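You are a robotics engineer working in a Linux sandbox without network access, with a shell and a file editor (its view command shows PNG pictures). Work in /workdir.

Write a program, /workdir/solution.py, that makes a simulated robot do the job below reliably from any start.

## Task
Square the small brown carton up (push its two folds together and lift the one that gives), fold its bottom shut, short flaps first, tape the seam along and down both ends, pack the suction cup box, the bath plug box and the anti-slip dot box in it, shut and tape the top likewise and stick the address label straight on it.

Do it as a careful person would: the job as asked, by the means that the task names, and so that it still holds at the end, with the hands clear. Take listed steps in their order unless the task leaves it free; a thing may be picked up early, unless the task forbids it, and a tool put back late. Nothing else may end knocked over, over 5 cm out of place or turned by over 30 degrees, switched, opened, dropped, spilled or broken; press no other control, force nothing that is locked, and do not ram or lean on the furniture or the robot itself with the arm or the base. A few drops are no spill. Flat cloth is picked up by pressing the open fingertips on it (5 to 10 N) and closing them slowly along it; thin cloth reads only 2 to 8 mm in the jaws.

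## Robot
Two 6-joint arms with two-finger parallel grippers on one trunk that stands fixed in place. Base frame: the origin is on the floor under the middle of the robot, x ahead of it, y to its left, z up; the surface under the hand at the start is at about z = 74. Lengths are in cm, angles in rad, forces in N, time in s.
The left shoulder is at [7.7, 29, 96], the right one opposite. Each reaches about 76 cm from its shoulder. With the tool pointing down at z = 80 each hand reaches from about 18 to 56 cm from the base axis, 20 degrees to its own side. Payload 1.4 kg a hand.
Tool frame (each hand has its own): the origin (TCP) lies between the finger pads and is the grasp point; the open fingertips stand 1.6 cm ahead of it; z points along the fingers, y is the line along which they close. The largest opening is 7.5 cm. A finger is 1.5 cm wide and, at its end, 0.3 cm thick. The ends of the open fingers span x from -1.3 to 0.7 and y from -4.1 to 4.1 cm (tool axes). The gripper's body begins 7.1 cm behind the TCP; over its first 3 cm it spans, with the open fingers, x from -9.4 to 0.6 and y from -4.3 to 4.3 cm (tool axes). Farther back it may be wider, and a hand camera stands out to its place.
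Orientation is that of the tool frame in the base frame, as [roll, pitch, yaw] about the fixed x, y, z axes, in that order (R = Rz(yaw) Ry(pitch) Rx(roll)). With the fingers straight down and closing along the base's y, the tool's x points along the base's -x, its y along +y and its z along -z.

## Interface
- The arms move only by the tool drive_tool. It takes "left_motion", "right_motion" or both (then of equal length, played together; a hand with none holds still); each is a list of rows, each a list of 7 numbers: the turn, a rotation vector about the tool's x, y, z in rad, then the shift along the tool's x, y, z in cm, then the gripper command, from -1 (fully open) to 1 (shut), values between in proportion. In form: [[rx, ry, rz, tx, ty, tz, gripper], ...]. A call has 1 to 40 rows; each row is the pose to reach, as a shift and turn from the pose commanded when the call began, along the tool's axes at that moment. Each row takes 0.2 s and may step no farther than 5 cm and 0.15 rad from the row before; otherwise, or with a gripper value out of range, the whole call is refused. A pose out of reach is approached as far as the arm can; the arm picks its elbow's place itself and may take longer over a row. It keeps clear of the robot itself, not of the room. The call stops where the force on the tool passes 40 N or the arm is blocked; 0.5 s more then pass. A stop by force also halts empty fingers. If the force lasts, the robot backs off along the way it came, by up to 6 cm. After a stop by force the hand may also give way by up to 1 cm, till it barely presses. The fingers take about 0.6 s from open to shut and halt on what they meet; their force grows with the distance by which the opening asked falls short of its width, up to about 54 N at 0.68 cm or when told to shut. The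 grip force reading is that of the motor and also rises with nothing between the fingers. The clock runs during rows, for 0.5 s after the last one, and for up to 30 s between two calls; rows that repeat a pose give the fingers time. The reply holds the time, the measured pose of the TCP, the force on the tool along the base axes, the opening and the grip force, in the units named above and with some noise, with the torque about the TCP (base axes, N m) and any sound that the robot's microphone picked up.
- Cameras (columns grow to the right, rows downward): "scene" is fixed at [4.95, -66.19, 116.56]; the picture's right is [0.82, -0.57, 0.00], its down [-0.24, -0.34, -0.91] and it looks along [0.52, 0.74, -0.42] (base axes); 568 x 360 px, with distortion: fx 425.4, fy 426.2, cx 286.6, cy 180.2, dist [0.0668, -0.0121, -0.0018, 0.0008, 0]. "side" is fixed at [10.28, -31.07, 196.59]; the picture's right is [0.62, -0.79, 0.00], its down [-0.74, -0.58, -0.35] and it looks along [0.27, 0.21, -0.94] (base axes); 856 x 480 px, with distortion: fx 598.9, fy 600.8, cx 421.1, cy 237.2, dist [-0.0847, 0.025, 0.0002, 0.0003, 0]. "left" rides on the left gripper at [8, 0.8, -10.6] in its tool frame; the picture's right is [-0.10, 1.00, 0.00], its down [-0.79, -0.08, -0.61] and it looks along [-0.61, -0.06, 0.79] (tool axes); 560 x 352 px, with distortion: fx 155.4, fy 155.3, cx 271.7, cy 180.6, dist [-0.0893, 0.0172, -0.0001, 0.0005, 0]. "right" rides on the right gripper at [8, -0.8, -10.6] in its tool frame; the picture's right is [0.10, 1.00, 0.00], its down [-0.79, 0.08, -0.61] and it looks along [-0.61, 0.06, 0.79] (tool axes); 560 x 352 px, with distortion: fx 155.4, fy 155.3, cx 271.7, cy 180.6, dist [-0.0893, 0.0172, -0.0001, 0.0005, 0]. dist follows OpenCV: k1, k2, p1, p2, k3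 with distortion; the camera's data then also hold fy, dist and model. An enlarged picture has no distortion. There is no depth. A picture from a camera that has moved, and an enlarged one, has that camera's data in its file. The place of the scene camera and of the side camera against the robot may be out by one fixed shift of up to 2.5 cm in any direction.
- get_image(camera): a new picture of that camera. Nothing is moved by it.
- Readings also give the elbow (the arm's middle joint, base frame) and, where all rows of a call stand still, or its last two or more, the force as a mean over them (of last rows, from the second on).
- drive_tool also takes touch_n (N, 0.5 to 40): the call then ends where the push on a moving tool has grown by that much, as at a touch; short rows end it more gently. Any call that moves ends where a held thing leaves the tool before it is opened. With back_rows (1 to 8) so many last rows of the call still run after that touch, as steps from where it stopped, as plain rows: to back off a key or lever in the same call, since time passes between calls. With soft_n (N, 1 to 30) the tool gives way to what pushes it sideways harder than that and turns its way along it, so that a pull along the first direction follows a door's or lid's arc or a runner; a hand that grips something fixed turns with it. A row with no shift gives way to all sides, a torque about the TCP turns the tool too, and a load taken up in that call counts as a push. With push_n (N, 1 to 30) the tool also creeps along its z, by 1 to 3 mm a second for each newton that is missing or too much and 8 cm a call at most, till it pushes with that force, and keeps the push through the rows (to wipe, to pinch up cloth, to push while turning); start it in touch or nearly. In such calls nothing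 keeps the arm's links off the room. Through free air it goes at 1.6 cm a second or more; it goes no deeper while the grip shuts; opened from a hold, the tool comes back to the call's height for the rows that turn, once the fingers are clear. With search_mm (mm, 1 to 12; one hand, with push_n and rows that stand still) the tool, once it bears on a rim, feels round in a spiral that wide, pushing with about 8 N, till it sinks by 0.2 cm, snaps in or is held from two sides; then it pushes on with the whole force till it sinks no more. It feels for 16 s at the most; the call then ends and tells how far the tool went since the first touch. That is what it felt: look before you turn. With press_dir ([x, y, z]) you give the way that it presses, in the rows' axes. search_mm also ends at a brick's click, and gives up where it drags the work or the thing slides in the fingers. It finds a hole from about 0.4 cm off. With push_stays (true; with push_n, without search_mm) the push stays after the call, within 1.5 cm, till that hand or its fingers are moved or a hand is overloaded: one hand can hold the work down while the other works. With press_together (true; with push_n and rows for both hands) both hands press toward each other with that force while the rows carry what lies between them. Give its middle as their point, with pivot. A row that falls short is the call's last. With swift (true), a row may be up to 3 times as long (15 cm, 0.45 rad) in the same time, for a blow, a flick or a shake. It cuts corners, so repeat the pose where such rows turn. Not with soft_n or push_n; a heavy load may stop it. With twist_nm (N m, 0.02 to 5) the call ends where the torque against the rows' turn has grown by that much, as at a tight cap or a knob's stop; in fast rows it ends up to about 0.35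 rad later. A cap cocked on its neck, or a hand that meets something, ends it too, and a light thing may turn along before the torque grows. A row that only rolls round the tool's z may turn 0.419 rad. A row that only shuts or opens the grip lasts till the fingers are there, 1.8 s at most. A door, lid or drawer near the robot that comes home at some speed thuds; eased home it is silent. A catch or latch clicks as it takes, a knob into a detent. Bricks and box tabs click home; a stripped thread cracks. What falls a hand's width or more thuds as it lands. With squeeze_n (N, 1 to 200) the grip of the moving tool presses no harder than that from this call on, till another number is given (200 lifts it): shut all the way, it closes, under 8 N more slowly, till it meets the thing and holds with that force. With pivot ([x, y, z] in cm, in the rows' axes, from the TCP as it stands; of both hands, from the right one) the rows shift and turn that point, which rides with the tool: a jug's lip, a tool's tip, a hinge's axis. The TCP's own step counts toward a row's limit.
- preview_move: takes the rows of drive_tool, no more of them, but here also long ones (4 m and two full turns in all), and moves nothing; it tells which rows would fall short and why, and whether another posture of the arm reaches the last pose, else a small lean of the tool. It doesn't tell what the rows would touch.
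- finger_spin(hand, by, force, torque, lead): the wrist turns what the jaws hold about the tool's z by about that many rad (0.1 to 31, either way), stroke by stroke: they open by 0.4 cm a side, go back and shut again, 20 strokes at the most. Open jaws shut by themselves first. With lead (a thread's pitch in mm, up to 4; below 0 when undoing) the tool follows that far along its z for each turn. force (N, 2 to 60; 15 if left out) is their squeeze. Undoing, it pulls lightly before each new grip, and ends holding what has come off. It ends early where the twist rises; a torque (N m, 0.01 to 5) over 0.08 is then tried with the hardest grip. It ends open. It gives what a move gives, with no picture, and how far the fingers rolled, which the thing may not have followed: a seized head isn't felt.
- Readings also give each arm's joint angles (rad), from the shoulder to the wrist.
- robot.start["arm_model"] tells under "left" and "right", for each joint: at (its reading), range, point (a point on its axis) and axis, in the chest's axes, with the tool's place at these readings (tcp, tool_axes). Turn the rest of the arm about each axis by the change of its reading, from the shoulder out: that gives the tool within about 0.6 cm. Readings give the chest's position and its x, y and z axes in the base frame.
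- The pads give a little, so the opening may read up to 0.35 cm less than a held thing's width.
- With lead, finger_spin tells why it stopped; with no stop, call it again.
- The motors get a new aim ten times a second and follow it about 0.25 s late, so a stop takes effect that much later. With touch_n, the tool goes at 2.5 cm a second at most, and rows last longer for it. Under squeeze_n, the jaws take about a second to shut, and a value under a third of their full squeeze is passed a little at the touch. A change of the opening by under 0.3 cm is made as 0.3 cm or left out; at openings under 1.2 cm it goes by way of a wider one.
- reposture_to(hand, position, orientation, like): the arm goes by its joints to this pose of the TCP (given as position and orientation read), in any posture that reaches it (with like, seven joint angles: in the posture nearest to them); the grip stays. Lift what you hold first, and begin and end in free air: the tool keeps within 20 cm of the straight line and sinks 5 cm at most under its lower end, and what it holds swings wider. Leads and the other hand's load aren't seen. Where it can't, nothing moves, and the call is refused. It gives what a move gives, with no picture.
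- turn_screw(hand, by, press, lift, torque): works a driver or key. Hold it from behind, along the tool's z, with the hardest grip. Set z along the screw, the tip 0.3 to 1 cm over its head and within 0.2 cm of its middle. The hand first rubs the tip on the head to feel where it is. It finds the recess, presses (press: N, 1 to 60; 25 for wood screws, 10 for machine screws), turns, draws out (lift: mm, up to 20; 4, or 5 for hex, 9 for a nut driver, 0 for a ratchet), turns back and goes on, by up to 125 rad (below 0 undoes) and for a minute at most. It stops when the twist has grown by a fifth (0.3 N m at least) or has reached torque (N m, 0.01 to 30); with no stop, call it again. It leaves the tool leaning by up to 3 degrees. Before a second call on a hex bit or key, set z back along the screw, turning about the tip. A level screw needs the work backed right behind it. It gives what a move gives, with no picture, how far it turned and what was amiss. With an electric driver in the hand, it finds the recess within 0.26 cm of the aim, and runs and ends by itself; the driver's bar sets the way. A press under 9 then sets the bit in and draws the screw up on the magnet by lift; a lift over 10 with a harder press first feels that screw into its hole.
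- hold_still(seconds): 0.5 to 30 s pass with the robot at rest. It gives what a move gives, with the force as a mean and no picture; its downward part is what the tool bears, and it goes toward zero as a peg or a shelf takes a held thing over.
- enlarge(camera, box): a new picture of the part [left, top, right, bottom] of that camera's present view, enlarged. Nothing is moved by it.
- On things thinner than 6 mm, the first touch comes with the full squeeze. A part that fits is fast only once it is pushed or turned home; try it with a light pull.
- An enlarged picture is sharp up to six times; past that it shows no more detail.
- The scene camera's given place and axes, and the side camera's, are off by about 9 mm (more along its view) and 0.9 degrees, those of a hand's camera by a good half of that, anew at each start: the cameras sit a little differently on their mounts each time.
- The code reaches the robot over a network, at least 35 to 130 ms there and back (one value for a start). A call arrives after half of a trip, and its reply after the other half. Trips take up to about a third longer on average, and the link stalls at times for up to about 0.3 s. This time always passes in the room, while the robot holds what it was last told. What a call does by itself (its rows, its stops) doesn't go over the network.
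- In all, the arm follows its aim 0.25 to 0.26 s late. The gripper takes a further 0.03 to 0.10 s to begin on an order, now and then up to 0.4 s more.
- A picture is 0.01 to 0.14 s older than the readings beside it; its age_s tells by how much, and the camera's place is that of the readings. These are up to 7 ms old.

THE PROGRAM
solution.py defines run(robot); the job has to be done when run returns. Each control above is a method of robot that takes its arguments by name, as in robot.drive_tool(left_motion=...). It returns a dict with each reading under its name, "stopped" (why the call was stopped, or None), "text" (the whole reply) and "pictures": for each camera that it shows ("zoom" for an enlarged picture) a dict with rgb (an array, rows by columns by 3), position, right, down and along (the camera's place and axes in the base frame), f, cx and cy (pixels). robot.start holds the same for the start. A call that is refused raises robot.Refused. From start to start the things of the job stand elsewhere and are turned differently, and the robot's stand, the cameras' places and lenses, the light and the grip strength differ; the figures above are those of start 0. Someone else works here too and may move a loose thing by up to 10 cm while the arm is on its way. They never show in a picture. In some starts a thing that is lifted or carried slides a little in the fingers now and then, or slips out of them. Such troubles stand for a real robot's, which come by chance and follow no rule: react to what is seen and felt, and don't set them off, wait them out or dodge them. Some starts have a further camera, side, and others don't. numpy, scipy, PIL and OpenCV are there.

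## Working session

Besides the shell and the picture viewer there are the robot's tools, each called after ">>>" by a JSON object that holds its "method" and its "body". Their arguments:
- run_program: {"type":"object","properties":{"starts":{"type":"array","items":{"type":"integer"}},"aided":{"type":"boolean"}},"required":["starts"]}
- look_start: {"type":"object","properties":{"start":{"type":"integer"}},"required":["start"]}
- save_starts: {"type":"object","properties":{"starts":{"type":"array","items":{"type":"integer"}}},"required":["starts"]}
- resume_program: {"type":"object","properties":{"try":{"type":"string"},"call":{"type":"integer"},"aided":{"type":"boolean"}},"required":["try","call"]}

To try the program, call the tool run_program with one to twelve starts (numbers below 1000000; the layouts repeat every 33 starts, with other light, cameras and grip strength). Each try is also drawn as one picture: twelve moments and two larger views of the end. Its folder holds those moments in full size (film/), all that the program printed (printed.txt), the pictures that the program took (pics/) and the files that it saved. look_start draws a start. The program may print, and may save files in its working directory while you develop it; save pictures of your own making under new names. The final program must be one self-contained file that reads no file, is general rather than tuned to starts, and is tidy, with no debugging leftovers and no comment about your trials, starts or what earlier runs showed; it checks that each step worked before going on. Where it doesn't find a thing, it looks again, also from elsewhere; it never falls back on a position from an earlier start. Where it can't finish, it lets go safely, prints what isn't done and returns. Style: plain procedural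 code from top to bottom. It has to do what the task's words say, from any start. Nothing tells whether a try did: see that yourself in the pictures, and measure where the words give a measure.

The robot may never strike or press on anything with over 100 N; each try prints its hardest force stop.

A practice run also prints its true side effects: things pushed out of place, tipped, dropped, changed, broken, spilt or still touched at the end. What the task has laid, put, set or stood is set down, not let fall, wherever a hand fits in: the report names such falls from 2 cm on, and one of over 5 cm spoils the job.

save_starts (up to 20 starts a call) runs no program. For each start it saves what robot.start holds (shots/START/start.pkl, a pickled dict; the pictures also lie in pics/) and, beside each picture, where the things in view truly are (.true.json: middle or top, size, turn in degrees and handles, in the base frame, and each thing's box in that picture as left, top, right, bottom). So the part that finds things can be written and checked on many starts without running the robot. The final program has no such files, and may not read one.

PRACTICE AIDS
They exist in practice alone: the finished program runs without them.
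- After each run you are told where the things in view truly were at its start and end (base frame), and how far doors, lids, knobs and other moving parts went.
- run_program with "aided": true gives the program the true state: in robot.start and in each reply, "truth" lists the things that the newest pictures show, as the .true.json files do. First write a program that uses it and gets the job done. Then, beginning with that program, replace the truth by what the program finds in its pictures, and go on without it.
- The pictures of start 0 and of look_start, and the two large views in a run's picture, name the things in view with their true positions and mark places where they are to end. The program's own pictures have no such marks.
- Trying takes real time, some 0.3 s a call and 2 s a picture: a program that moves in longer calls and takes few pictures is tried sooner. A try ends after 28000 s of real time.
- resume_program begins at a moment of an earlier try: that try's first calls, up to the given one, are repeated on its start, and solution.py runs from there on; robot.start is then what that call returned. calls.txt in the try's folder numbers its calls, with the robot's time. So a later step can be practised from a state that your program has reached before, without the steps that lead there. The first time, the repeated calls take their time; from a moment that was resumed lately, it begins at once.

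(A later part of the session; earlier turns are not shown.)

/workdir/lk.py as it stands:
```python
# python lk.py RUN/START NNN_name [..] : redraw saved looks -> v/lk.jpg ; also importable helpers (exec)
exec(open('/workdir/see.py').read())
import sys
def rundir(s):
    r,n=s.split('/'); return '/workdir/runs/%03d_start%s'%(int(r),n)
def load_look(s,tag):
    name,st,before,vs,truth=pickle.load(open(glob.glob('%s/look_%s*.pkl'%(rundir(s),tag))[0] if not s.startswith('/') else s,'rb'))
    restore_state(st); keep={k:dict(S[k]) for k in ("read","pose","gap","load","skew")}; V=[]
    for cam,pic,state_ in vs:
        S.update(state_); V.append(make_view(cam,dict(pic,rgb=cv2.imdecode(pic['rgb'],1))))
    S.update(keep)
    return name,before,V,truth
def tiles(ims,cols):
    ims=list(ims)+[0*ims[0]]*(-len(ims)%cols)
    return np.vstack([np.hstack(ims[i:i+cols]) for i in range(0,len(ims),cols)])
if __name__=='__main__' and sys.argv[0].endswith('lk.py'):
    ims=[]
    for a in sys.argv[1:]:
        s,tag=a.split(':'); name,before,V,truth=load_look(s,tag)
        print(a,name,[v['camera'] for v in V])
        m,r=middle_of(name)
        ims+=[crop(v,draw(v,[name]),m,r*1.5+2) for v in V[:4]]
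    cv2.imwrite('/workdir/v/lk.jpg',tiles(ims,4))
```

```bash
cd /workdir && export OMP_NUM_THREADS=1 && grep -l "head pan" runs/*/log.txt | tr '\n' ' '; ls runs/075_start293/pics | head -8 | tr '\n' ' '; cat runs/075_start293/pics/000_scene.json; echo; python lk.py 75/293:032_cart; python - <<'E'
from PIL import Image
a=Image.open('/workdir/runs/075_start293/pics/000_scene.png'); b=Image.open('/workdir/v/lk.jpg')
c=Image.new('RGB',(max(a.width,b.width),a.height+b.height)); c.paste(a,(0,0)); c.paste(b,(0,a.height)); c.save('/workdir/v/t.jpg')
E
```

```text
runs/058_start44/log.txt runs/075_start293/log.txt 000_left.json 000_left.png 000_right.json 000_right.png 000_scene.json 000_scene.png 000_side.json 000_side.png {"position": [3.58, -0.69, 145.4], "right": [-0.0844, -0.9964, 0.0], "down": [-0.8795, 0.0745, -0.47], "along": [0.4683, -0.0396, -0.8827], "f": 251.7, "cx": 286.6, "cy": 180.2, "fy": 252.2, "dist": [0.0668, -0.0121, -0.0018, 0.0008, 0], "model": "radial", "age_s": 0.046}
75/293:032_cart carton ['scene', 'right', 'left', 'left', 'left', 'right']
```

View /workdir/v/t.jpg

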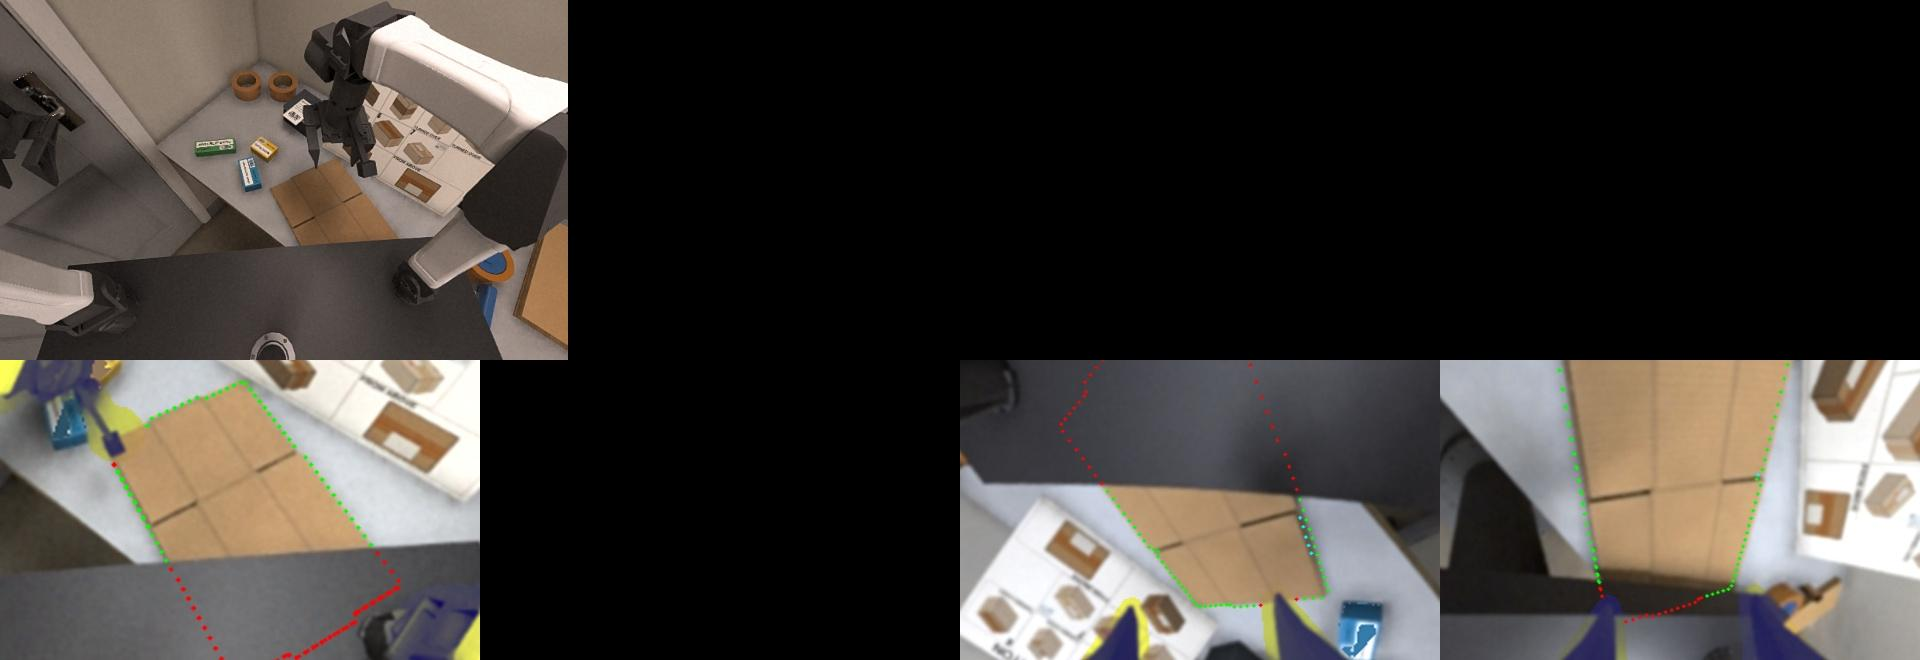

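```bash
cd /workdir && sed -n '1,64p;90,123p;150,272p' src/30_sight.py
```

```text
# ---------------------------------------------------------------- seeing
# A thing is a set of coloured blocks that depends on a few numbers; these are fitted to the edges in the pictures.

COLOURS = {  # hue, its spread, least and most saturation, in the plane of log(red / green) and log(blue / green)
    "card": (304.5, 14, 0.2, 0.56), "tape": (301, 11, 0.54, 2.0), "yellow": (283, 9, 0.5, 2.0), "brown": (303, 22, 0.17, 2.0),
    "green": (220, 25, 0.3, 2.0), "blue": (158, 13, 0.35, 2.0), "steel blue": (136, 12, 0.35, 2.0)}
PALER_FROM = {"yellow": 0.9, "green": 0.75, "blue": 0.75}  # above this lightness a box's thin rim is blurred with its white print
CAMERA_SPREAD = (np.repeat((0.7, 1.5), 3), vec(0.35, 0.35, 0.35, 0.1, 0.1, 0.12, 0.3, 0.8, 1.5, 3.5, 1.4, 2.5, 0.35, 0.35, 0.25))  # fixed, on a hand
VIEW_SPREAD = (np.repeat((0.03, 0.05), 3), np.repeat((0.4, 0.15), 3))
FINGER_RIM = ((0.6, 4.12, 1.2), (0.6, 4.18, 0.5), (0.6, 4.36, -0.5), (0.6, 4.6, -1.5), (0.6, 5.02, -2.5), (0.6, 5.46, -3.5), (0.6, 5.86, -4.5),
              (0.4, 3.75, 1.2), (-0.6, 3.75, 0.5), (-1.5, 3.75, -0.5), (-2.2, 3.75, -1.5), (-2.9, 3.75, -2.5), (-3.5, 3.75, -3.5))
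CORNERS = np.array([(x, y, z) for x in (-1, 1) for y in (-1, 1) for z in (-1, 1)], float)
EDGES = [(i, j) for i in range(8) for j in range(i) if np.abs(CORNERS[i] - CORNERS[j]).sum() == 2]


def likeness(colours, kind):
    """From 0 to 1, how well white-balanced colours match a kind."""
    logs = np.log(colours + 0.05)
    red, blue, light = logs[..., 0] - logs[..., 1], logs[..., 2] - logs[..., 1], colours.mean(axis=-1)
    saturation = np.hypot(red, blue)
    if kind in COLOURS:
        hue, spread, least, most = COLOURS[kind]
        off = np.abs(wrap(np.degrees(np.arctan2(blue, red)) - hue))
        if kind in PALER_FROM:
            pale = np.clip(light / PALER_FROM[kind], 1, 1.4)
            least, spread = max(least / 3, 0.13) + (least - max(least / 3, 0.13)) * (1.4 - pale) / 0.4, spread * pale
        return np.clip(np.minimum(2 - 1.5 * off / spread, 0.5 + np.minimum(saturation - least, most - saturation) / 0.1), 0, 1)
    if kind == "dark":
        return np.clip(2.5 - light / 0.18, 0, 1)
    grey = np.clip(2.5 - saturation / 0.08, 0, 1)
    return grey * np.clip(light / 0.2 - 2.2 if kind == "white" else np.minimum(light / 0.1 - 3, (blue - red) / 0.06 + 1.3), 0, 1)


def painted_over(rgb):
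    """The picture with the print on the small boxes covered in their own colours."""
    plain = np.ptp(np.log(rgb + 0.05), axis=2) < 0.6
    for kind, _ in GOODS.values():
        like = (likeness(rgb, kind) > 0.4).astype(np.uint8)
        for outline in cv2.findContours(cv2.dilate(like, np.ones((5, 5))), cv2.RETR_EXTERNAL, cv2.CHAIN_APPROX_SIMPLE)[0]:
            if cv2.contourArea(outline) > 80:
                hull = cv2.erode(cv2.fillConvexPoly(0 * like, cv2.convexHull(outline), 1), np.ones((5, 5))) > 0
                if like[hull].sum() > 0.25 * hull.sum():
                    rgb[hull & plain & (like == 0)] = np.median(rgb[hull & (like > 0)], axis=0)
    return rgb


def make_view(camera, picture):
    """A picture with its white balanced, its camera's data and the arms as they stood."""
    rgb = cv2.GaussianBlur(np.asarray(picture["rgb"], np.float32), (0, 0), 0.7)
    some = rgb[::4, ::4].reshape(-1, 3)
    greys = some[(np.ptp(np.log(some + 8), axis=1) < 0.3) & (some.max(axis=1) < 250)]
    white = np.median(greys[greys.sum(axis=1) >= np.percentile(greys.sum(axis=1), 65)], axis=0) if len(greys) else vec(140, 140, 140)
    axes = Rotation.from_matrix(np.column_stack([picture[axis] for axis in ("right", "down", "along")])).as_matrix()
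    view = dict(camera=camera, rgb=painted_over((rgb / white).astype(np.float32)), mount=frame(axes, picture["position"]), numbers=np.zeros(6),
                focus=vec(picture["f"], picture.get("fy", picture["f"])), middle=vec(picture["cx"], picture["cy"]),
                lens=np.asarray(picture.get("dist", np.zeros(5)), float))
    if camera in HANDS:
        view.update(mount=inv(S["read"][camera]) @ view["mount"], joints=joints(camera, S["read"][camera], AS_READ))
    S["cameras"].setdefault(camera, dict(numbers=np.zeros(15 if camera in HANDS else 6), seat=np.zeros(3)))
    view["T"] = camera_pose(view)
    view["hidden"] = arms_in(view)
    return view




def arms_in(view):
    """Mask of the picture where the robot and what it holds may be."""
    mask = np.zeros(view["rgb"].shape[:2], np.uint8)
    eye, circle = view["T"][:3, 3], np.array([(cos(a), sin(a)) for a in range(0, 360, 30)])
    for hand in HANDS:
        own, B = hand == view["camera"], standing(hand)
        shoulder, elbow = arm_chain(hand, reached(hand, S["pose"][hand]))[1][:2]
        B = np.vstack([B] + [np.r_[shoulder + (elbow - shoulder) * t, 4.5] for t in (0, 0.25, 0.5)])
        groups = [np.arange(0, FINGERS, 2), np.arange(1, FINGERS, 2)] + [[i] for i in range(FINGERS, len(B))]
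        for group in groups:
            outline = []
            for ball in B[group]:
                to = ball[:3] - eye
                radius = ball[3] + (0.4 if own else 1.2)
                if to @ view["T"][:3, 2] > 2 * radius and not (own and np.linalg.norm(to) < 10.5 and len(group) == 1):
                    side = unit(cross(to, view["T"][:3, 1]))
                    outline.append(project(view, ball[:3] + radius * circle @ np.array([side, unit(cross(to, side))])))
            if outline:
                cv2.fillConvexPoly(mask, cv2.convexHull(np.vstack(outline).astype(np.int32)), 1)
    return mask


def colours_at(view, pixels):
    """Colours at pixels, and whether each of these lies in the picture and is not hidden by the robot."""
    flat = pixels.reshape(-1, 2).astype(np.float32)
    flat = np.vstack([flat, np.zeros((-len(flat) % 256, 2), np.float32)]).reshape(-1, 256, 2)
    count = pixels[..., 0].size
    colours = cv2.remap(view["rgb"], flat, None, cv2.INTER_LINEAR, borderMode=cv2.BORDER_REPLICATE).reshape(-1, 3)[:count]
    hidden = cv2.remap(view["hidden"], flat, None, cv2.INTER_NEAREST, borderValue=1).ravel()[:count]
    return colours.reshape(*pixels.shape[:-1], 3), hidden.reshape(pixels.shape[:-1]) == 0



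def coloured(name, numbers=None):
    return [part for part in parts_of(name, numbers) if part[2]]


def edge_points(parts):
    """Points on the blocks' edges: the block of each, and its place and its edge's direction in that block's frame."""
    owners, places, ways = [], [], []
    for index, (_, half, _) in enumerate(parts):
        for i, j in EDGES:
            a, b = CORNERS[i] * half, CORNERS[j] * half
            length = np.abs(a - b).sum()
            count = int(min(length / 1.3, 4 * math.sqrt(length) - 2) + 0.3)
            places += [(a + (b - a) * (k + 0.5) / count) / half for k in range(count)]
            owners += [index] * count
            ways += [(b - a) / length] * count
    return np.array(owners), np.array(places), np.array(ways)


def placed(parts, owners, places):
    R, p, half = packed(parts)
    return np.einsum("nij,nj->ni", R[owners], places * half[owners]) + p[owners]


def find_edges(view, parts, samples, others, reach):
    """Look across a thing's visible edges for their place in a picture, up to `reach` pixels away.

    Gives the samples used, their normals in the picture, where along these the edges lie, and a weight for each."""
    owners, places, ways = samples
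    eye, P = camera_pose(view)[:3, 3], placed(parts, owners, places)
    across = np.cross(np.einsum("nij,nj->ni", packed(parts)[0][owners], ways), P - eye)
    distance = np.linalg.norm(P - eye, axis=1)
    across *= (distance / view["focus"][0] / (np.linalg.norm(across, axis=1) + 1e-9))[:, None]
    blocks, use = packed(parts + others), np.flatnonzero(colours_at(view, project(view, P))[1])
    (a, far_a, face_a), (b, far_b, face_b) = (first_hit(eye, P[use] + across[use] * side, blocks) for side in (0.4, -0.4))
    flip = far_b < far_a
    inner, outer = np.where(flip, b, a), np.where(flip, a, b)
    seen = (inner >= 0) & (inner < len(parts)) & (np.abs(np.minimum(far_a, far_b) - distance[use]) < 0.45)
    across[use[~flip]] *= -1
    use, inner, outer, near, far = use[seen], inner[seen], outer[seen], np.minimum(far_a, far_b)[seen], np.maximum(far_a, far_b)[seen]
    kinds = np.array([kind for _, _, kind in parts + others] + [""])
    beyond, far_beyond, face_beyond = first_hit(eye, P[use] + across[use] * 2.5, blocks)
    _, _, face_within = first_hit(eye, P[use] - across[use] * 2.5, blocks)
    outline = (kinds[outer] != kinds[inner]) & (kinds[beyond] != kinds[inner])
    crease = (kinds[beyond] == kinds[inner]) & (np.abs((face_beyond * face_within).sum(axis=1)) < 0.8) & (np.abs((face_a * face_b).sum(axis=1)) < 0.8)[seen]
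    step = (kinds[outer] == kinds[inner]) & (kinds[beyond] == kinds[inner]) & (far - near > 2)
    use, inner, outline = (v[outline | crease | step] for v in (use, inner, outline))
    if not len(use):
        return use, np.zeros((0, 2)), np.zeros(0), np.zeros(0), outline
    pixels = project(view, P[use])
    tangents = project(view, P[use] + 0.02 * np.einsum("nij,nj->ni", packed(parts)[0][owners[use]], ways[use])) - pixels
    tangents /= np.linalg.norm(tangents, axis=1)[:, None] + 1e-12
    normals = tangents[:, ::-1] * vec(1, -1)
    normals *= np.sign((normals * (project(view, P[use] + across[use]) - pixels)).sum(axis=1))[:, None]
    offsets = np.arange(-reach - 3, reach + 4)
    colours, shown = colours_at(view, pixels[:, None, None] + normals[:, None, None] * offsets[:, None, None] + tangents[:, None, None] * vec(-1.5, 0, 1.5)[:, None])
    colours, shown = colours.mean(axis=2), shown.all(axis=2)
    like = np.zeros(shown.shape)
    for kind in set(kinds[inner]):
        like[kinds[inner] == kind] = likeness(colours[kinds[inner] == kind], kind)
    contrast = np.linalg.norm(np.sqrt(colours[:, 2:]) - np.sqrt(colours[:, :-2]), axis=2)
    before, here, after = contrast[:, 1:-3], contrast[:, 2:-2], contrast[:, 3:-1]
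    inside, outside = np.maximum(like[:, :-6], like[:, 1:-5]), like[:, 6:]
    worth = here / (here + 0.05) * (here >= before) * (here > after) * (here > 0.015) * shown[:, :-6] * shown[:, 6:]
    worth *= np.where(outline[:, None], inside * (1 - 0.85 * outside), 0.4 * inside * outside)
    best = (worth / (1 + (offsets[3:-3] / reach) ** 2)).argmax(axis=1)
    each = np.arange(len(use))
    before, here, after = before[each, best], here[each, best], after[each, best]
    found = offsets[3:-3][best] + 0.5 * (before - after) / np.minimum(before - 2 * here + after, -1e-6)
    return use, normals, (normals * pixels).sum(axis=1) + found, worth[each, best], outline


def camera_slopes(view):
    """How a view's own numbers would have to change to stand in for each of its camera's."""
    numbers = S["cameras"][view["camera"]]["numbers"]
    steps = [inv(view["T"]) @ camera_pose(view, numbers + 0.01 * axis) for axis in np.eye(len(numbers))]
    return np.array([np.r_[np.degrees([D[2, 1], D[0, 2], D[1, 0]]), D[:3, 3]] for D in steps]).T / 0.01


def fit(views, spreads, reaches=(14, 9, 6, 4, 3), calibrate=False):
    """Adjust things, each within about its spread, and the views' errors to the edges in the pictures.

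    Each thing is left with the doubt in its numbers, the count of its outline's points in view and the share of them found."""
    things, cameras = S["things"], sorted({view["camera"] for view in views}) if calibrate else []
    owners = [things[name] for name in spreads] + views + [S["cameras"][camera] for camera in cameras]
    starts = np.cumsum([0] + [len(owner["numbers"]) for owner in owners])
    columns = {id(owner): slice(a, b) for owner, a, b in zip(owners, starts, starts[1:])}
    expected = np.r_[np.concatenate([numbers_of(name) for name in spreads]), np.zeros(starts[-1] - starts[len(spreads)])]
    spread = 1e-4 + np.concatenate(list(spreads.values()) + [VIEW_SPREAD[view["camera"] in HANDS] for view in views]
                                   + [CAMERA_SPREAD[camera in HANDS] for camera in cameras])
    samples = {name: edge_points(coloured(name)) for name in spreads}
    for reach in reaches:
        parts, rows, misses, weights = {name: coloured(name) for name in things}, [], [], []
        for name in spreads:
            P, found_count, count = placed(parts[name], *samples[name][:2]), 0, 0
            slopes = np.stack([placed(coloured(name, numbers_of(name) + 0.01 * axis), *samples[name][:2]) - P for axis in np.eye(len(spreads[name]))], 2) / 0.01
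            others = [part for key, more in parts.items() if key != name for part in more]
            for view in views:
                use, normals, found, worth, outline = find_edges(view, parts[name], samples[name], others, reach)
                here = (normals * project(view, P[use])).sum(axis=1)
                pull = np.column_stack([((normals * project(view, P[use] + 0.01 * axis)).sum(axis=1) - here) / 0.01 for axis in np.eye(3)])
                row, own_pull = np.zeros((len(use), starts[-1])), pull @ view["T"][:3, :3]
                row[:, columns[id(things[name])]] = np.einsum("ni,nij->nj", pull, slopes[use])
                row[:, columns[id(view)]] = -np.hstack([np.radians(np.cross(at(inv(view["T"]), P[use]), own_pull)), own_pull])
                if calibrate:
                    row[:, columns[id(S["cameras"][view["camera"]])]] = row[:, columns[id(view)]] @ camera_slopes(view)
                blur = np.hypot(1, 0.12 * np.linalg.norm(pull, axis=1))
                rows, misses, weights = rows + [row / blur[:, None]], misses + [(found - here) / blur], weights + [worth]
                found_count, count = found_count + ((np.abs(found - here) < 2 * blur) & (worth > 0.15))[outline].sum(), count + outline.sum()
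            things[name].update(count=count, share=found_count / max(count, 1))
        J, miss, weight = np.vstack(rows), np.concatenate(misses), np.concatenate(weights)
        now, step = np.concatenate([owner["numbers"] for owner in owners]), np.zeros(starts[-1])
        for scale in (0.6, 0.4, 0.25, 0.2, 0.2):
            w = weight / (1 + ((miss - J @ step) / (scale * reach)) ** 2) ** 2 / (reach / 2.5) ** 2
            normal = (J.T * w) @ J + np.diag(spread ** -2.0)
            step = np.linalg.solve(normal, (J.T * w) @ miss + (expected - now) / spread ** 2)
        doubt = np.sqrt(np.diag(np.linalg.inv(normal)))
        for owner in owners:
            owner.update(numbers=(now + step)[columns[id(owner)]], doubt=doubt[columns[id(owner)]])
        for view in views:
            view["T"] = camera_pose(view)
```

```bash
cd /workdir && cp -r src old/src_ctx17 2>/dev/null; wc -l src/*.py && cat src/30_sight.py
```

```text
   352 src/00_base.py
   122 src/10_carton.py
   208 src/20_clear.py
   321 src/30_sight.py
   230 src/35_survey.py
   203 src/37_hold.py
   181 src/38_square.py
   158 src/40_fold.py
   197 src/50_turn.py
   240 src/60_tape.py
   122 src/65_pack.py
   133 src/70_label.py
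   133 src/80_job.py
     4 src/99_main.py
  2604 total
# ---------------------------------------------------------------- seeing
# A thing is a set of coloured blocks that depends on a few numbers; these are fitted to the edges in the pictures.

COLOURS = {  # hue, its spread, least and most saturation, in the plane of log(red / green) and log(blue / green)
    "card": (304.5, 14, 0.2, 0.56), "tape": (301, 11, 0.54, 2.0), "yellow": (283, 9, 0.5, 2.0), "brown": (303, 22, 0.17, 2.0),
    "green": (220, 25, 0.3, 2.0), "blue": (158, 13, 0.35, 2.0), "steel blue": (136, 12, 0.35, 2.0)}
PALER_FROM = {"yellow": 0.9, "green": 0.75, "blue": 0.75}  # above this lightness a box's thin rim is blurred with its white print
CAMERA_SPREAD = (np.repeat((0.7, 1.5), 3), vec(0.35, 0.35, 0.35, 0.1, 0.1, 0.12, 0.3, 0.8, 1.5, 3.5, 1.4, 2.5, 0.35, 0.35, 0.25))  # fixed, on a hand
VIEW_SPREAD = (np.repeat((0.03, 0.05), 3), np.repeat((0.4, 0.15), 3))
FINGER_RIM = ((0.6, 4.12, 1.2), (0.6, 4.18, 0.5), (0.6, 4.36, -0.5), (0.6, 4.6, -1.5), (0.6, 5.02, -2.5), (0.6, 5.46, -3.5), (0.6, 5.86, -4.5),
              (0.4, 3.75, 1.2), (-0.6, 3.75, 0.5), (-1.5, 3.75, -0.5), (-2.2, 3.75, -1.5), (-2.9, 3.75, -2.5), (-3.5, 3.75, -3.5))
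CORNERS = np.array([(x, y, z) for x in (-1, 1) for y in (-1, 1) for z in (-1, 1)], float)
EDGES = [(i, j) for i in range(8) for j in range(i) if np.abs(CORNERS[i] - CORNERS[j]).sum() == 2]


def likeness(colours, kind):
    """From 0 to 1, how well white-balanced colours match a kind."""
    logs = np.log(colours + 0.05)
    red, blue, light = logs[..., 0] - logs[..., 1], logs[..., 2] - logs[..., 1], colours.mean(axis=-1)
    saturation = np.hypot(red, blue)
    if kind in COLOURS:
        hue, spread, least, most = COLOURS[kind]
        off = np.abs(wrap(np.degrees(np.arctan2(blue, red)) - hue))
        if kind in PALER_FROM:
            pale = np.clip(light / PALER_FROM[kind], 1, 1.4)
            least, spread = max(least / 3, 0.13) + (least - max(least / 3, 0.13)) * (1.4 - pale) / 0.4, spread * pale
        return np.clip(np.minimum(2 - 1.5 * off / spread, 0.5 + np.minimum(saturation - least, most - saturation) / 0.1), 0, 1)
    if kind == "dark":
        return np.clip(2.5 - light / 0.18, 0, 1)
    grey = np.clip(2.5 - saturation / 0.08, 0, 1)
    return grey * np.clip(light / 0.2 - 2.2 if kind == "white" else np.minimum(light / 0.1 - 3, (blue - red) / 0.06 + 1.3), 0, 1)


def painted_over(rgb):
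    """The picture with the print on the small boxes covered in their own colours."""
    plain = np.ptp(np.log(rgb + 0.05), axis=2) < 0.6
    for kind, _ in GOODS.values():
        like = (likeness(rgb, kind) > 0.4).astype(np.uint8)
        for outline in cv2.findContours(cv2.dilate(like, np.ones((5, 5))), cv2.RETR_EXTERNAL, cv2.CHAIN_APPROX_SIMPLE)[0]:
            if cv2.contourArea(outline) > 80:
                hull = cv2.erode(cv2.fillConvexPoly(0 * like, cv2.convexHull(outline), 1), np.ones((5, 5))) > 0
                if like[hull].sum() > 0.25 * hull.sum():
                    rgb[hull & plain & (like == 0)] = np.median(rgb[hull & (like > 0)], axis=0)
    return rgb


def make_view(camera, picture):
    """A picture with its white balanced, its camera's data and the arms as they stood."""
    rgb = cv2.GaussianBlur(np.asarray(picture["rgb"], np.float32), (0, 0), 0.7)
    some = rgb[::4, ::4].reshape(-1, 3)
    greys = some[(np.ptp(np.log(some + 8), axis=1) < 0.3) & (some.max(axis=1) < 250)]
    white = np.median(greys[greys.sum(axis=1) >= np.percentile(greys.sum(axis=1), 65)], axis=0) if len(greys) else vec(140, 140, 140)
    axes = Rotation.from_matrix(np.column_stack([picture[axis] for axis in ("right", "down", "along")])).as_matrix()
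    view = dict(camera=camera, rgb=painted_over((rgb / white).astype(np.float32)), mount=frame(axes, picture["position"]), numbers=np.zeros(6),
                focus=vec(picture["f"], picture.get("fy", picture["f"])), middle=vec(picture["cx"], picture["cy"]),
                lens=np.asarray(picture.get("dist", np.zeros(5)), float))
    if camera in HANDS:
        view.update(mount=inv(S["read"][camera]) @ view["mount"], joints=joints(camera, S["read"][camera], AS_READ))
    S["cameras"].setdefault(camera, dict(numbers=np.zeros(15 if camera in HANDS else 6), seat=np.zeros(3)))
    view["T"] = camera_pose(view)
    view["hidden"] = arms_in(view)
    return view


def nudge(numbers):
    """The pose for a turn in degrees and a shift."""
    return frame(cv2.Rodrigues(np.radians(numbers[:3]))[0], numbers[3:6])


def camera_pose(view, numbers=None):
    """A camera's numbers are the error of its mount and, for a hand's camera, its arm's joint offsets and shift."""
    camera = S["cameras"][view["camera"]]
    numbers = camera["numbers"] if numbers is None else numbers
    T = view["mount"] @ frame(None, camera["seat"]) @ nudge(numbers) @ nudge(view["numbers"])
    if view["camera"] in HANDS:
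        return arm_chain(view["camera"], view["joints"], skew_for(view["camera"], numbers[6:12], numbers[12:]))[0] @ T
    return T


def project(view, points):
    """Pixels of points; those behind the camera or far outside its view get a place well off the picture."""
    d = at(inv(view["T"]), points)
    depth = np.maximum(d[..., 2], 1e-3)
    x, y = d[..., 0] / depth, d[..., 1] / depth
    k1, k2, p1, p2, k3 = view["lens"]
    r = np.minimum(x * x + y * y, 9.0)
    scale = 1 + r * (k1 + r * (k2 + r * k3)) if view["camera"] in HANDS else 1 + np.minimum(r, 1) * (k1 + np.minimum(r, 1) * k2)
    bent = np.stack([x * scale + 2 * p1 * x * y + p2 * (r + 2 * x * x), y * scale + p1 * (r + 2 * y * y) + 2 * p2 * x * y], axis=-1)
    return np.clip(bent * view["focus"] + view["middle"], -5e3, 5e3)


def arms_in(view):
    """Mask of the picture where the robot and what it holds may be."""
    mask = np.zeros(view["rgb"].shape[:2], np.uint8)
    eye, circle = view["T"][:3, 3], np.array([(cos(a), sin(a)) for a in range(0, 360, 30)])
    for hand in HANDS:
        own, B = hand == view["camera"], standing(hand)
        shoulder, elbow = arm_chain(hand, reached(hand, S["pose"][hand]))[1][:2]
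        B = np.vstack([B] + [np.r_[shoulder + (elbow - shoulder) * t, 4.5] for t in (0, 0.25, 0.5)])
        groups = [np.arange(0, FINGERS, 2), np.arange(1, FINGERS, 2)] + [[i] for i in range(FINGERS, len(B))]
        for group in groups:
            outline = []
            for ball in B[group]:
                to = ball[:3] - eye
                radius = ball[3] + (0.4 if own else 1.2)
                if to @ view["T"][:3, 2] > 2 * radius and not (own and np.linalg.norm(to) < 10.5 and len(group) == 1):
                    side = unit(cross(to, view["T"][:3, 1]))
                    outline.append(project(view, ball[:3] + radius * circle @ np.array([side, unit(cross(to, side))])))
            if outline:
                cv2.fillConvexPoly(mask, cv2.convexHull(np.vstack(outline).astype(np.int32)), 1)
    return mask


def colours_at(view, pixels):
    """Colours at pixels, and whether each of these lies in the picture and is not hidden by the robot."""
    flat = pixels.reshape(-1, 2).astype(np.float32)
    flat = np.vstack([flat, np.zeros((-len(flat) % 256, 2), np.float32)]).reshape(-1, 256, 2)
    count = pixels[..., 0].size
    colours = cv2.remap(view["rgb"], flat, None, cv2.INTER_LINEAR, borderMode=cv2.BORDER_REPLICATE).reshape(-1, 3)[:count]
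    hidden = cv2.remap(view["hidden"], flat, None, cv2.INTER_NEAREST, borderValue=1).ravel()[:count]
    return colours.reshape(*pixels.shape[:-1], 3), hidden.reshape(pixels.shape[:-1]) == 0


def seat_camera(hand, views):
    """Find how a hand's camera is shifted on its mount from the rims of the open fingers in its pictures."""
    own = [view for view in views if view["camera"] == hand]
    lightest = dict(own[0], rgb=np.minimum(np.max([view["rgb"] for view in own], axis=0), 0.6), hidden=0 * own[0]["hidden"], T=own[0]["mount"])
    for step in (0.2, 0.04):
        shifts, contrast = S["cameras"][hand]["seat"] + step * np.array(list(product(range(-8, 9), range(-8, 9), range(-14, 15)))), 0
        for (x, y, z), side in product(FINGER_RIM, (1, -1)):
            pixels, out = project(lightest, vec(x, side * y, z) - shifts @ lightest["T"][:3, :3].T), vec(2 * side * np.sign(y - 4), 0)
            contrast += (colours_at(lightest, pixels + out)[0] - colours_at(lightest, pixels - out)[0]).sum(axis=1)
        S["cameras"][hand]["seat"] = shifts[contrast.argmax()]
    for view in own:
        view["T"] = camera_pose(view)


def first_hit(eye, points, blocks):
    """For the rays from the eye through points: the first block met (-1 for none), its distance and its face's normal."""
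    R, p, half = blocks
    rays = (points - eye) / np.linalg.norm(points - eye, axis=1)[:, None]
    origin, way = np.einsum("bi,bij->bj", eye - p, R)[:, None], rays @ R + 1e-12
    middle, width = -origin / way, half[:, None] / np.abs(way)
    enter, leave = (middle - width).max(axis=2), (middle + width).min(axis=2)
    enter = np.where((enter < leave) & (enter > 0), enter, np.inf)
    which, each = enter.argmin(axis=0), np.arange(len(points))
    distance, face = enter[which, each], (middle - width)[which, each].argmax(axis=1)
    return np.where(np.isfinite(distance), which, -1), distance, R[which, :, face]


def coloured(name, numbers=None):
    return [part for part in parts_of(name, numbers) if part[2]]


def edge_points(parts):
    """Points on the blocks' edges: the block of each, and its place and its edge's direction in that block's frame."""
    owners, places, ways = [], [], []
    for index, (_, half, _) in enumerate(parts):
        for i, j in EDGES:
            a, b = CORNERS[i] * half, CORNERS[j] * half
            length = np.abs(a - b).sum()
            count = int(min(length / 1.3, 4 * math.sqrt(length) - 2) + 0.3)
            places += [(a + (b - a) * (k + 0.5) / count) / half for k in range(count)]
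            owners += [index] * count
            ways += [(b - a) / length] * count
    return np.array(owners), np.array(places), np.array(ways)


def placed(parts, owners, places):
    R, p, half = packed(parts)
    return np.einsum("nij,nj->ni", R[owners], places * half[owners]) + p[owners]


def find_edges(view, parts, samples, others, reach):
    """Look across a thing's visible edges for their place in a picture, up to `reach` pixels away.

    Gives the samples used, their normals in the picture, where along these the edges lie, and a weight for each."""
    owners, places, ways = samples
    eye, P = camera_pose(view)[:3, 3], placed(parts, owners, places)
    across = np.cross(np.einsum("nij,nj->ni", packed(parts)[0][owners], ways), P - eye)
    distance = np.linalg.norm(P - eye, axis=1)
    across *= (distance / view["focus"][0] / (np.linalg.norm(across, axis=1) + 1e-9))[:, None]
    blocks, use = packed(parts + others), np.flatnonzero(colours_at(view, project(view, P))[1])
    (a, far_a, face_a), (b, far_b, face_b) = (first_hit(eye, P[use] + across[use] * side, blocks) for side in (0.4, -0.4))
    flip = far_b < far_a
    inner, outer = np.where(flip, b, a), np.where(flip, a, b)
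    seen = (inner >= 0) & (inner < len(parts)) & (np.abs(np.minimum(far_a, far_b) - distance[use]) < 0.45)
    across[use[~flip]] *= -1
    use, inner, outer, near, far = use[seen], inner[seen], outer[seen], np.minimum(far_a, far_b)[seen], np.maximum(far_a, far_b)[seen]
    kinds = np.array([kind for _, _, kind in parts + others] + [""])
    beyond, far_beyond, face_beyond = first_hit(eye, P[use] + across[use] * 2.5, blocks)
    _, _, face_within = first_hit(eye, P[use] - across[use] * 2.5, blocks)
    outline = (kinds[outer] != kinds[inner]) & (kinds[beyond] != kinds[inner])
    crease = (kinds[beyond] == kinds[inner]) & (np.abs((face_beyond * face_within).sum(axis=1)) < 0.8) & (np.abs((face_a * face_b).sum(axis=1)) < 0.8)[seen]
    step = (kinds[outer] == kinds[inner]) & (kinds[beyond] == kinds[inner]) & (far - near > 2)
    use, inner, outline = (v[outline | crease | step] for v in (use, inner, outline))
    if not len(use):
        return use, np.zeros((0, 2)), np.zeros(0), np.zeros(0), outline
    pixels = project(view, P[use])
    tangents = project(view, P[use] + 0.02 * np.einsum("nij,nj->ni", packed(parts)[0][owners[use]], ways[use])) - pixels
    tangents /= np.linalg.norm(tangents, axis=1)[:, None] + 1e-12
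    normals = tangents[:, ::-1] * vec(1, -1)
    normals *= np.sign((normals * (project(view, P[use] + across[use]) - pixels)).sum(axis=1))[:, None]
    offsets = np.arange(-reach - 3, reach + 4)
    colours, shown = colours_at(view, pixels[:, None, None] + normals[:, None, None] * offsets[:, None, None] + tangents[:, None, None] * vec(-1.5, 0, 1.5)[:, None])
    colours, shown = colours.mean(axis=2), shown.all(axis=2)
    like = np.zeros(shown.shape)
    for kind in set(kinds[inner]):
        like[kinds[inner] == kind] = likeness(colours[kinds[inner] == kind], kind)
    contrast = np.linalg.norm(np.sqrt(colours[:, 2:]) - np.sqrt(colours[:, :-2]), axis=2)
    before, here, after = contrast[:, 1:-3], contrast[:, 2:-2], contrast[:, 3:-1]
    inside, outside = np.maximum(like[:, :-6], like[:, 1:-5]), like[:, 6:]
    worth = here / (here + 0.05) * (here >= before) * (here > after) * (here > 0.015) * shown[:, :-6] * shown[:, 6:]
    worth *= np.where(outline[:, None], inside * (1 - 0.85 * outside), 0.4 * inside * outside)
    best = (worth / (1 + (offsets[3:-3] / reach) ** 2)).argmax(axis=1)
    each = np.arange(len(use))
    before, here, after = before[each, best], here[each, best], after[each, best]
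    found = offsets[3:-3][best] + 0.5 * (before - after) / np.minimum(before - 2 * here + after, -1e-6)
    return use, normals, (normals * pixels).sum(axis=1) + found, worth[each, best], outline


def camera_slopes(view):
    """How a view's own numbers would have to change to stand in for each of its camera's."""
    numbers = S["cameras"][view["camera"]]["numbers"]
    steps = [inv(view["T"]) @ camera_pose(view, numbers + 0.01 * axis) for axis in np.eye(len(numbers))]
    return np.array([np.r_[np.degrees([D[2, 1], D[0, 2], D[1, 0]]), D[:3, 3]] for D in steps]).T / 0.01


def fit(views, spreads, reaches=(14, 9, 6, 4, 3), calibrate=False):
    """Adjust things, each within about its spread, and the views' errors to the edges in the pictures.

    Each thing is left with the doubt in its numbers, the count of its outline's points in view and the share of them found."""
    things, cameras = S["things"], sorted({view["camera"] for view in views}) if calibrate else []
    owners = [things[name] for name in spreads] + views + [S["cameras"][camera] for camera in cameras]
    starts = np.cumsum([0] + [len(owner["numbers"]) for owner in owners])
    columns = {id(owner): slice(a, b) for owner, a, b in zip(owners, starts, starts[1:])}
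    expected = np.r_[np.concatenate([numbers_of(name) for name in spreads]), np.zeros(starts[-1] - starts[len(spreads)])]
    spread = 1e-4 + np.concatenate(list(spreads.values()) + [VIEW_SPREAD[view["camera"] in HANDS] for view in views]
                                   + [CAMERA_SPREAD[camera in HANDS] for camera in cameras])
    samples = {name: edge_points(coloured(name)) for name in spreads}
    for reach in reaches:
        parts, rows, misses, weights = {name: coloured(name) for name in things}, [], [], []
        for name in spreads:
            P, found_count, count = placed(parts[name], *samples[name][:2]), 0, 0
            slopes = np.stack([placed(coloured(name, numbers_of(name) + 0.01 * axis), *samples[name][:2]) - P for axis in np.eye(len(spreads[name]))], 2) / 0.01
            others = [part for key, more in parts.items() if key != name for part in more]
            for view in views:
                use, normals, found, worth, outline = find_edges(view, parts[name], samples[name], others, reach)
                here = (normals * project(view, P[use])).sum(axis=1)
                pull = np.column_stack([((normals * project(view, P[use] + 0.01 * axis)).sum(axis=1) - here) / 0.01 for axis in np.eye(3)])
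                row, own_pull = np.zeros((len(use), starts[-1])), pull @ view["T"][:3, :3]
                row[:, columns[id(things[name])]] = np.einsum("ni,nij->nj", pull, slopes[use])
                row[:, columns[id(view)]] = -np.hstack([np.radians(np.cross(at(inv(view["T"]), P[use]), own_pull)), own_pull])
                if calibrate:
                    row[:, columns[id(S["cameras"][view["camera"]])]] = row[:, columns[id(view)]] @ camera_slopes(view)
                blur = np.hypot(1, 0.12 * np.linalg.norm(pull, axis=1))
                rows, misses, weights = rows + [row / blur[:, None]], misses + [(found - here) / blur], weights + [worth]
                found_count, count = found_count + ((np.abs(found - here) < 2 * blur) & (worth > 0.15))[outline].sum(), count + outline.sum()
            things[name].update(count=count, share=found_count / max(count, 1))
        J, miss, weight = np.vstack(rows), np.concatenate(misses), np.concatenate(weights)
        now, step = np.concatenate([owner["numbers"] for owner in owners]), np.zeros(starts[-1])
        for scale in (0.6, 0.4, 0.25, 0.2, 0.2):
            w = weight / (1 + ((miss - J @ step) / (scale * reach)) ** 2) ** 2 / (reach / 2.5) ** 2
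            normal = (J.T * w) @ J + np.diag(spread ** -2.0)
            step = np.linalg.solve(normal, (J.T * w) @ miss + (expected - now) / spread ** 2)
        doubt = np.sqrt(np.diag(np.linalg.inv(normal)))
        for owner in owners:
            owner.update(numbers=(now + step)[columns[id(owner)]], doubt=doubt[columns[id(owner)]])
        for view in views:
            view["T"] = camera_pose(view)


def colour_map(views, kind, points):
    """How far the views agree that points have a colour."""
    total, count = 0.0, 0.3
    for view in views:
        colours, shown = colours_at(view, project(view, points))
        away = np.linalg.norm(points - view["T"][:3, 3], axis=-1)
        weight = shown * np.clip(view["focus"][0] * (view["T"][2, 3] - TABLE) / away ** 2 / 2, 0.05, 1)
        total, count = total + weight * likeness(colours, kind), count + weight
    return total / count


def marks(parts):
    """For each colour of some blocks, points just within their rims and just outside, with the weight of each."""
    found = {}
    for kind in {kind for _, _, kind in parts if kind}:
        alike, rims = [part for part in parts if part[2] == kind], {1: [], -1: []}
        band = np.clip(0.2 * max(half[:2].min() for _, half, _ in alike), 0.7, 2.5)
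        for (T, half, _), sign in product(alike, rims):
            a, b = np.maximum(half[:2] - sign * band, 0.1)
            xs, ys = (np.linspace(-end, end, 2 + int(end / band / 1.5)) for end in (a, b))
            heights = (-half[2], half[2]) if half[2] > 1 else (half[2],)
            rims[sign] += list(at(T, list(product(xs, (-b, b), heights)) + list(product((-a, a), ys[1:-1], heights))))
        inner, outer = (np.array(rim)[np.unique(np.round(np.array(rim) / band / 2), axis=0, return_index=True)[1]] for rim in rims.values())
        outer = outer[distances(np.c_[outer, np.zeros(len(outer))], packed(alike)) > 0.6 * band]
        found[kind] = np.vstack([inner, outer]), np.r_[np.full(len(inner), 1 / len(inner)), np.full(len(outer), -1 / len(outer))]
    return found


def search(views, parts, middle, reach, yaws, taken=None):
    """The likeliest few x, y and turn, within reach of a place and outside what is taken, for blocks that are given at zero."""
    wanted = marks(parts)
    rim = int(max(np.linalg.norm(points[:, :2], axis=1).max() for points, _ in wanted.values())) + 2
    grid = np.stack(np.meshgrid(*[np.arange(-reach - rim, reach + rim + 1.0)] * 2, [0.0], indexing="ij"), -1)[:, :, 0] + (*middle[:2], 0)
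    scores = np.zeros((len(yaws), 2 * reach + 1, 2 * reach + 1))
    if taken:
        places = grid[rim:-rim, rim:-rim].reshape(-1, 3) + UP * (TABLE + 0.6)
        scores -= ((distances(np.c_[places, np.ones(len(places))], taken) < 0) | (over_table(places) < 0)).reshape(scores.shape[1:])
    for kind, (points, weights) in wanted.items():
        heights = (2 * points[:, 2]).round() / 2
        maps = {height: colour_map(views, kind, grid + UP * height) for height in set(heights)}
        for score, yaw in zip(scores, yaws):
            for (x, y, _), height, weight in zip((points @ turn(UP, yaw).T + rim).round().astype(int), heights, weights / len(wanted)):
                score += weight * maps[height][x:x + 2 * reach + 1, y:y + 2 * reach + 1]
    found = []
    for _ in range(6):
        k, x, y = np.unravel_index(scores.argmax(), scores.shape)
        found.append((scores[k, x, y], vec(middle[0] + x - reach, middle[1] + y - reach, yaws[k])))
        scores[np.abs(np.subtract(yaws, yaws[k])) < 25, max(0, x - 2):x + 3, max(0, y - 2):y + 3] = -1
    return found
```

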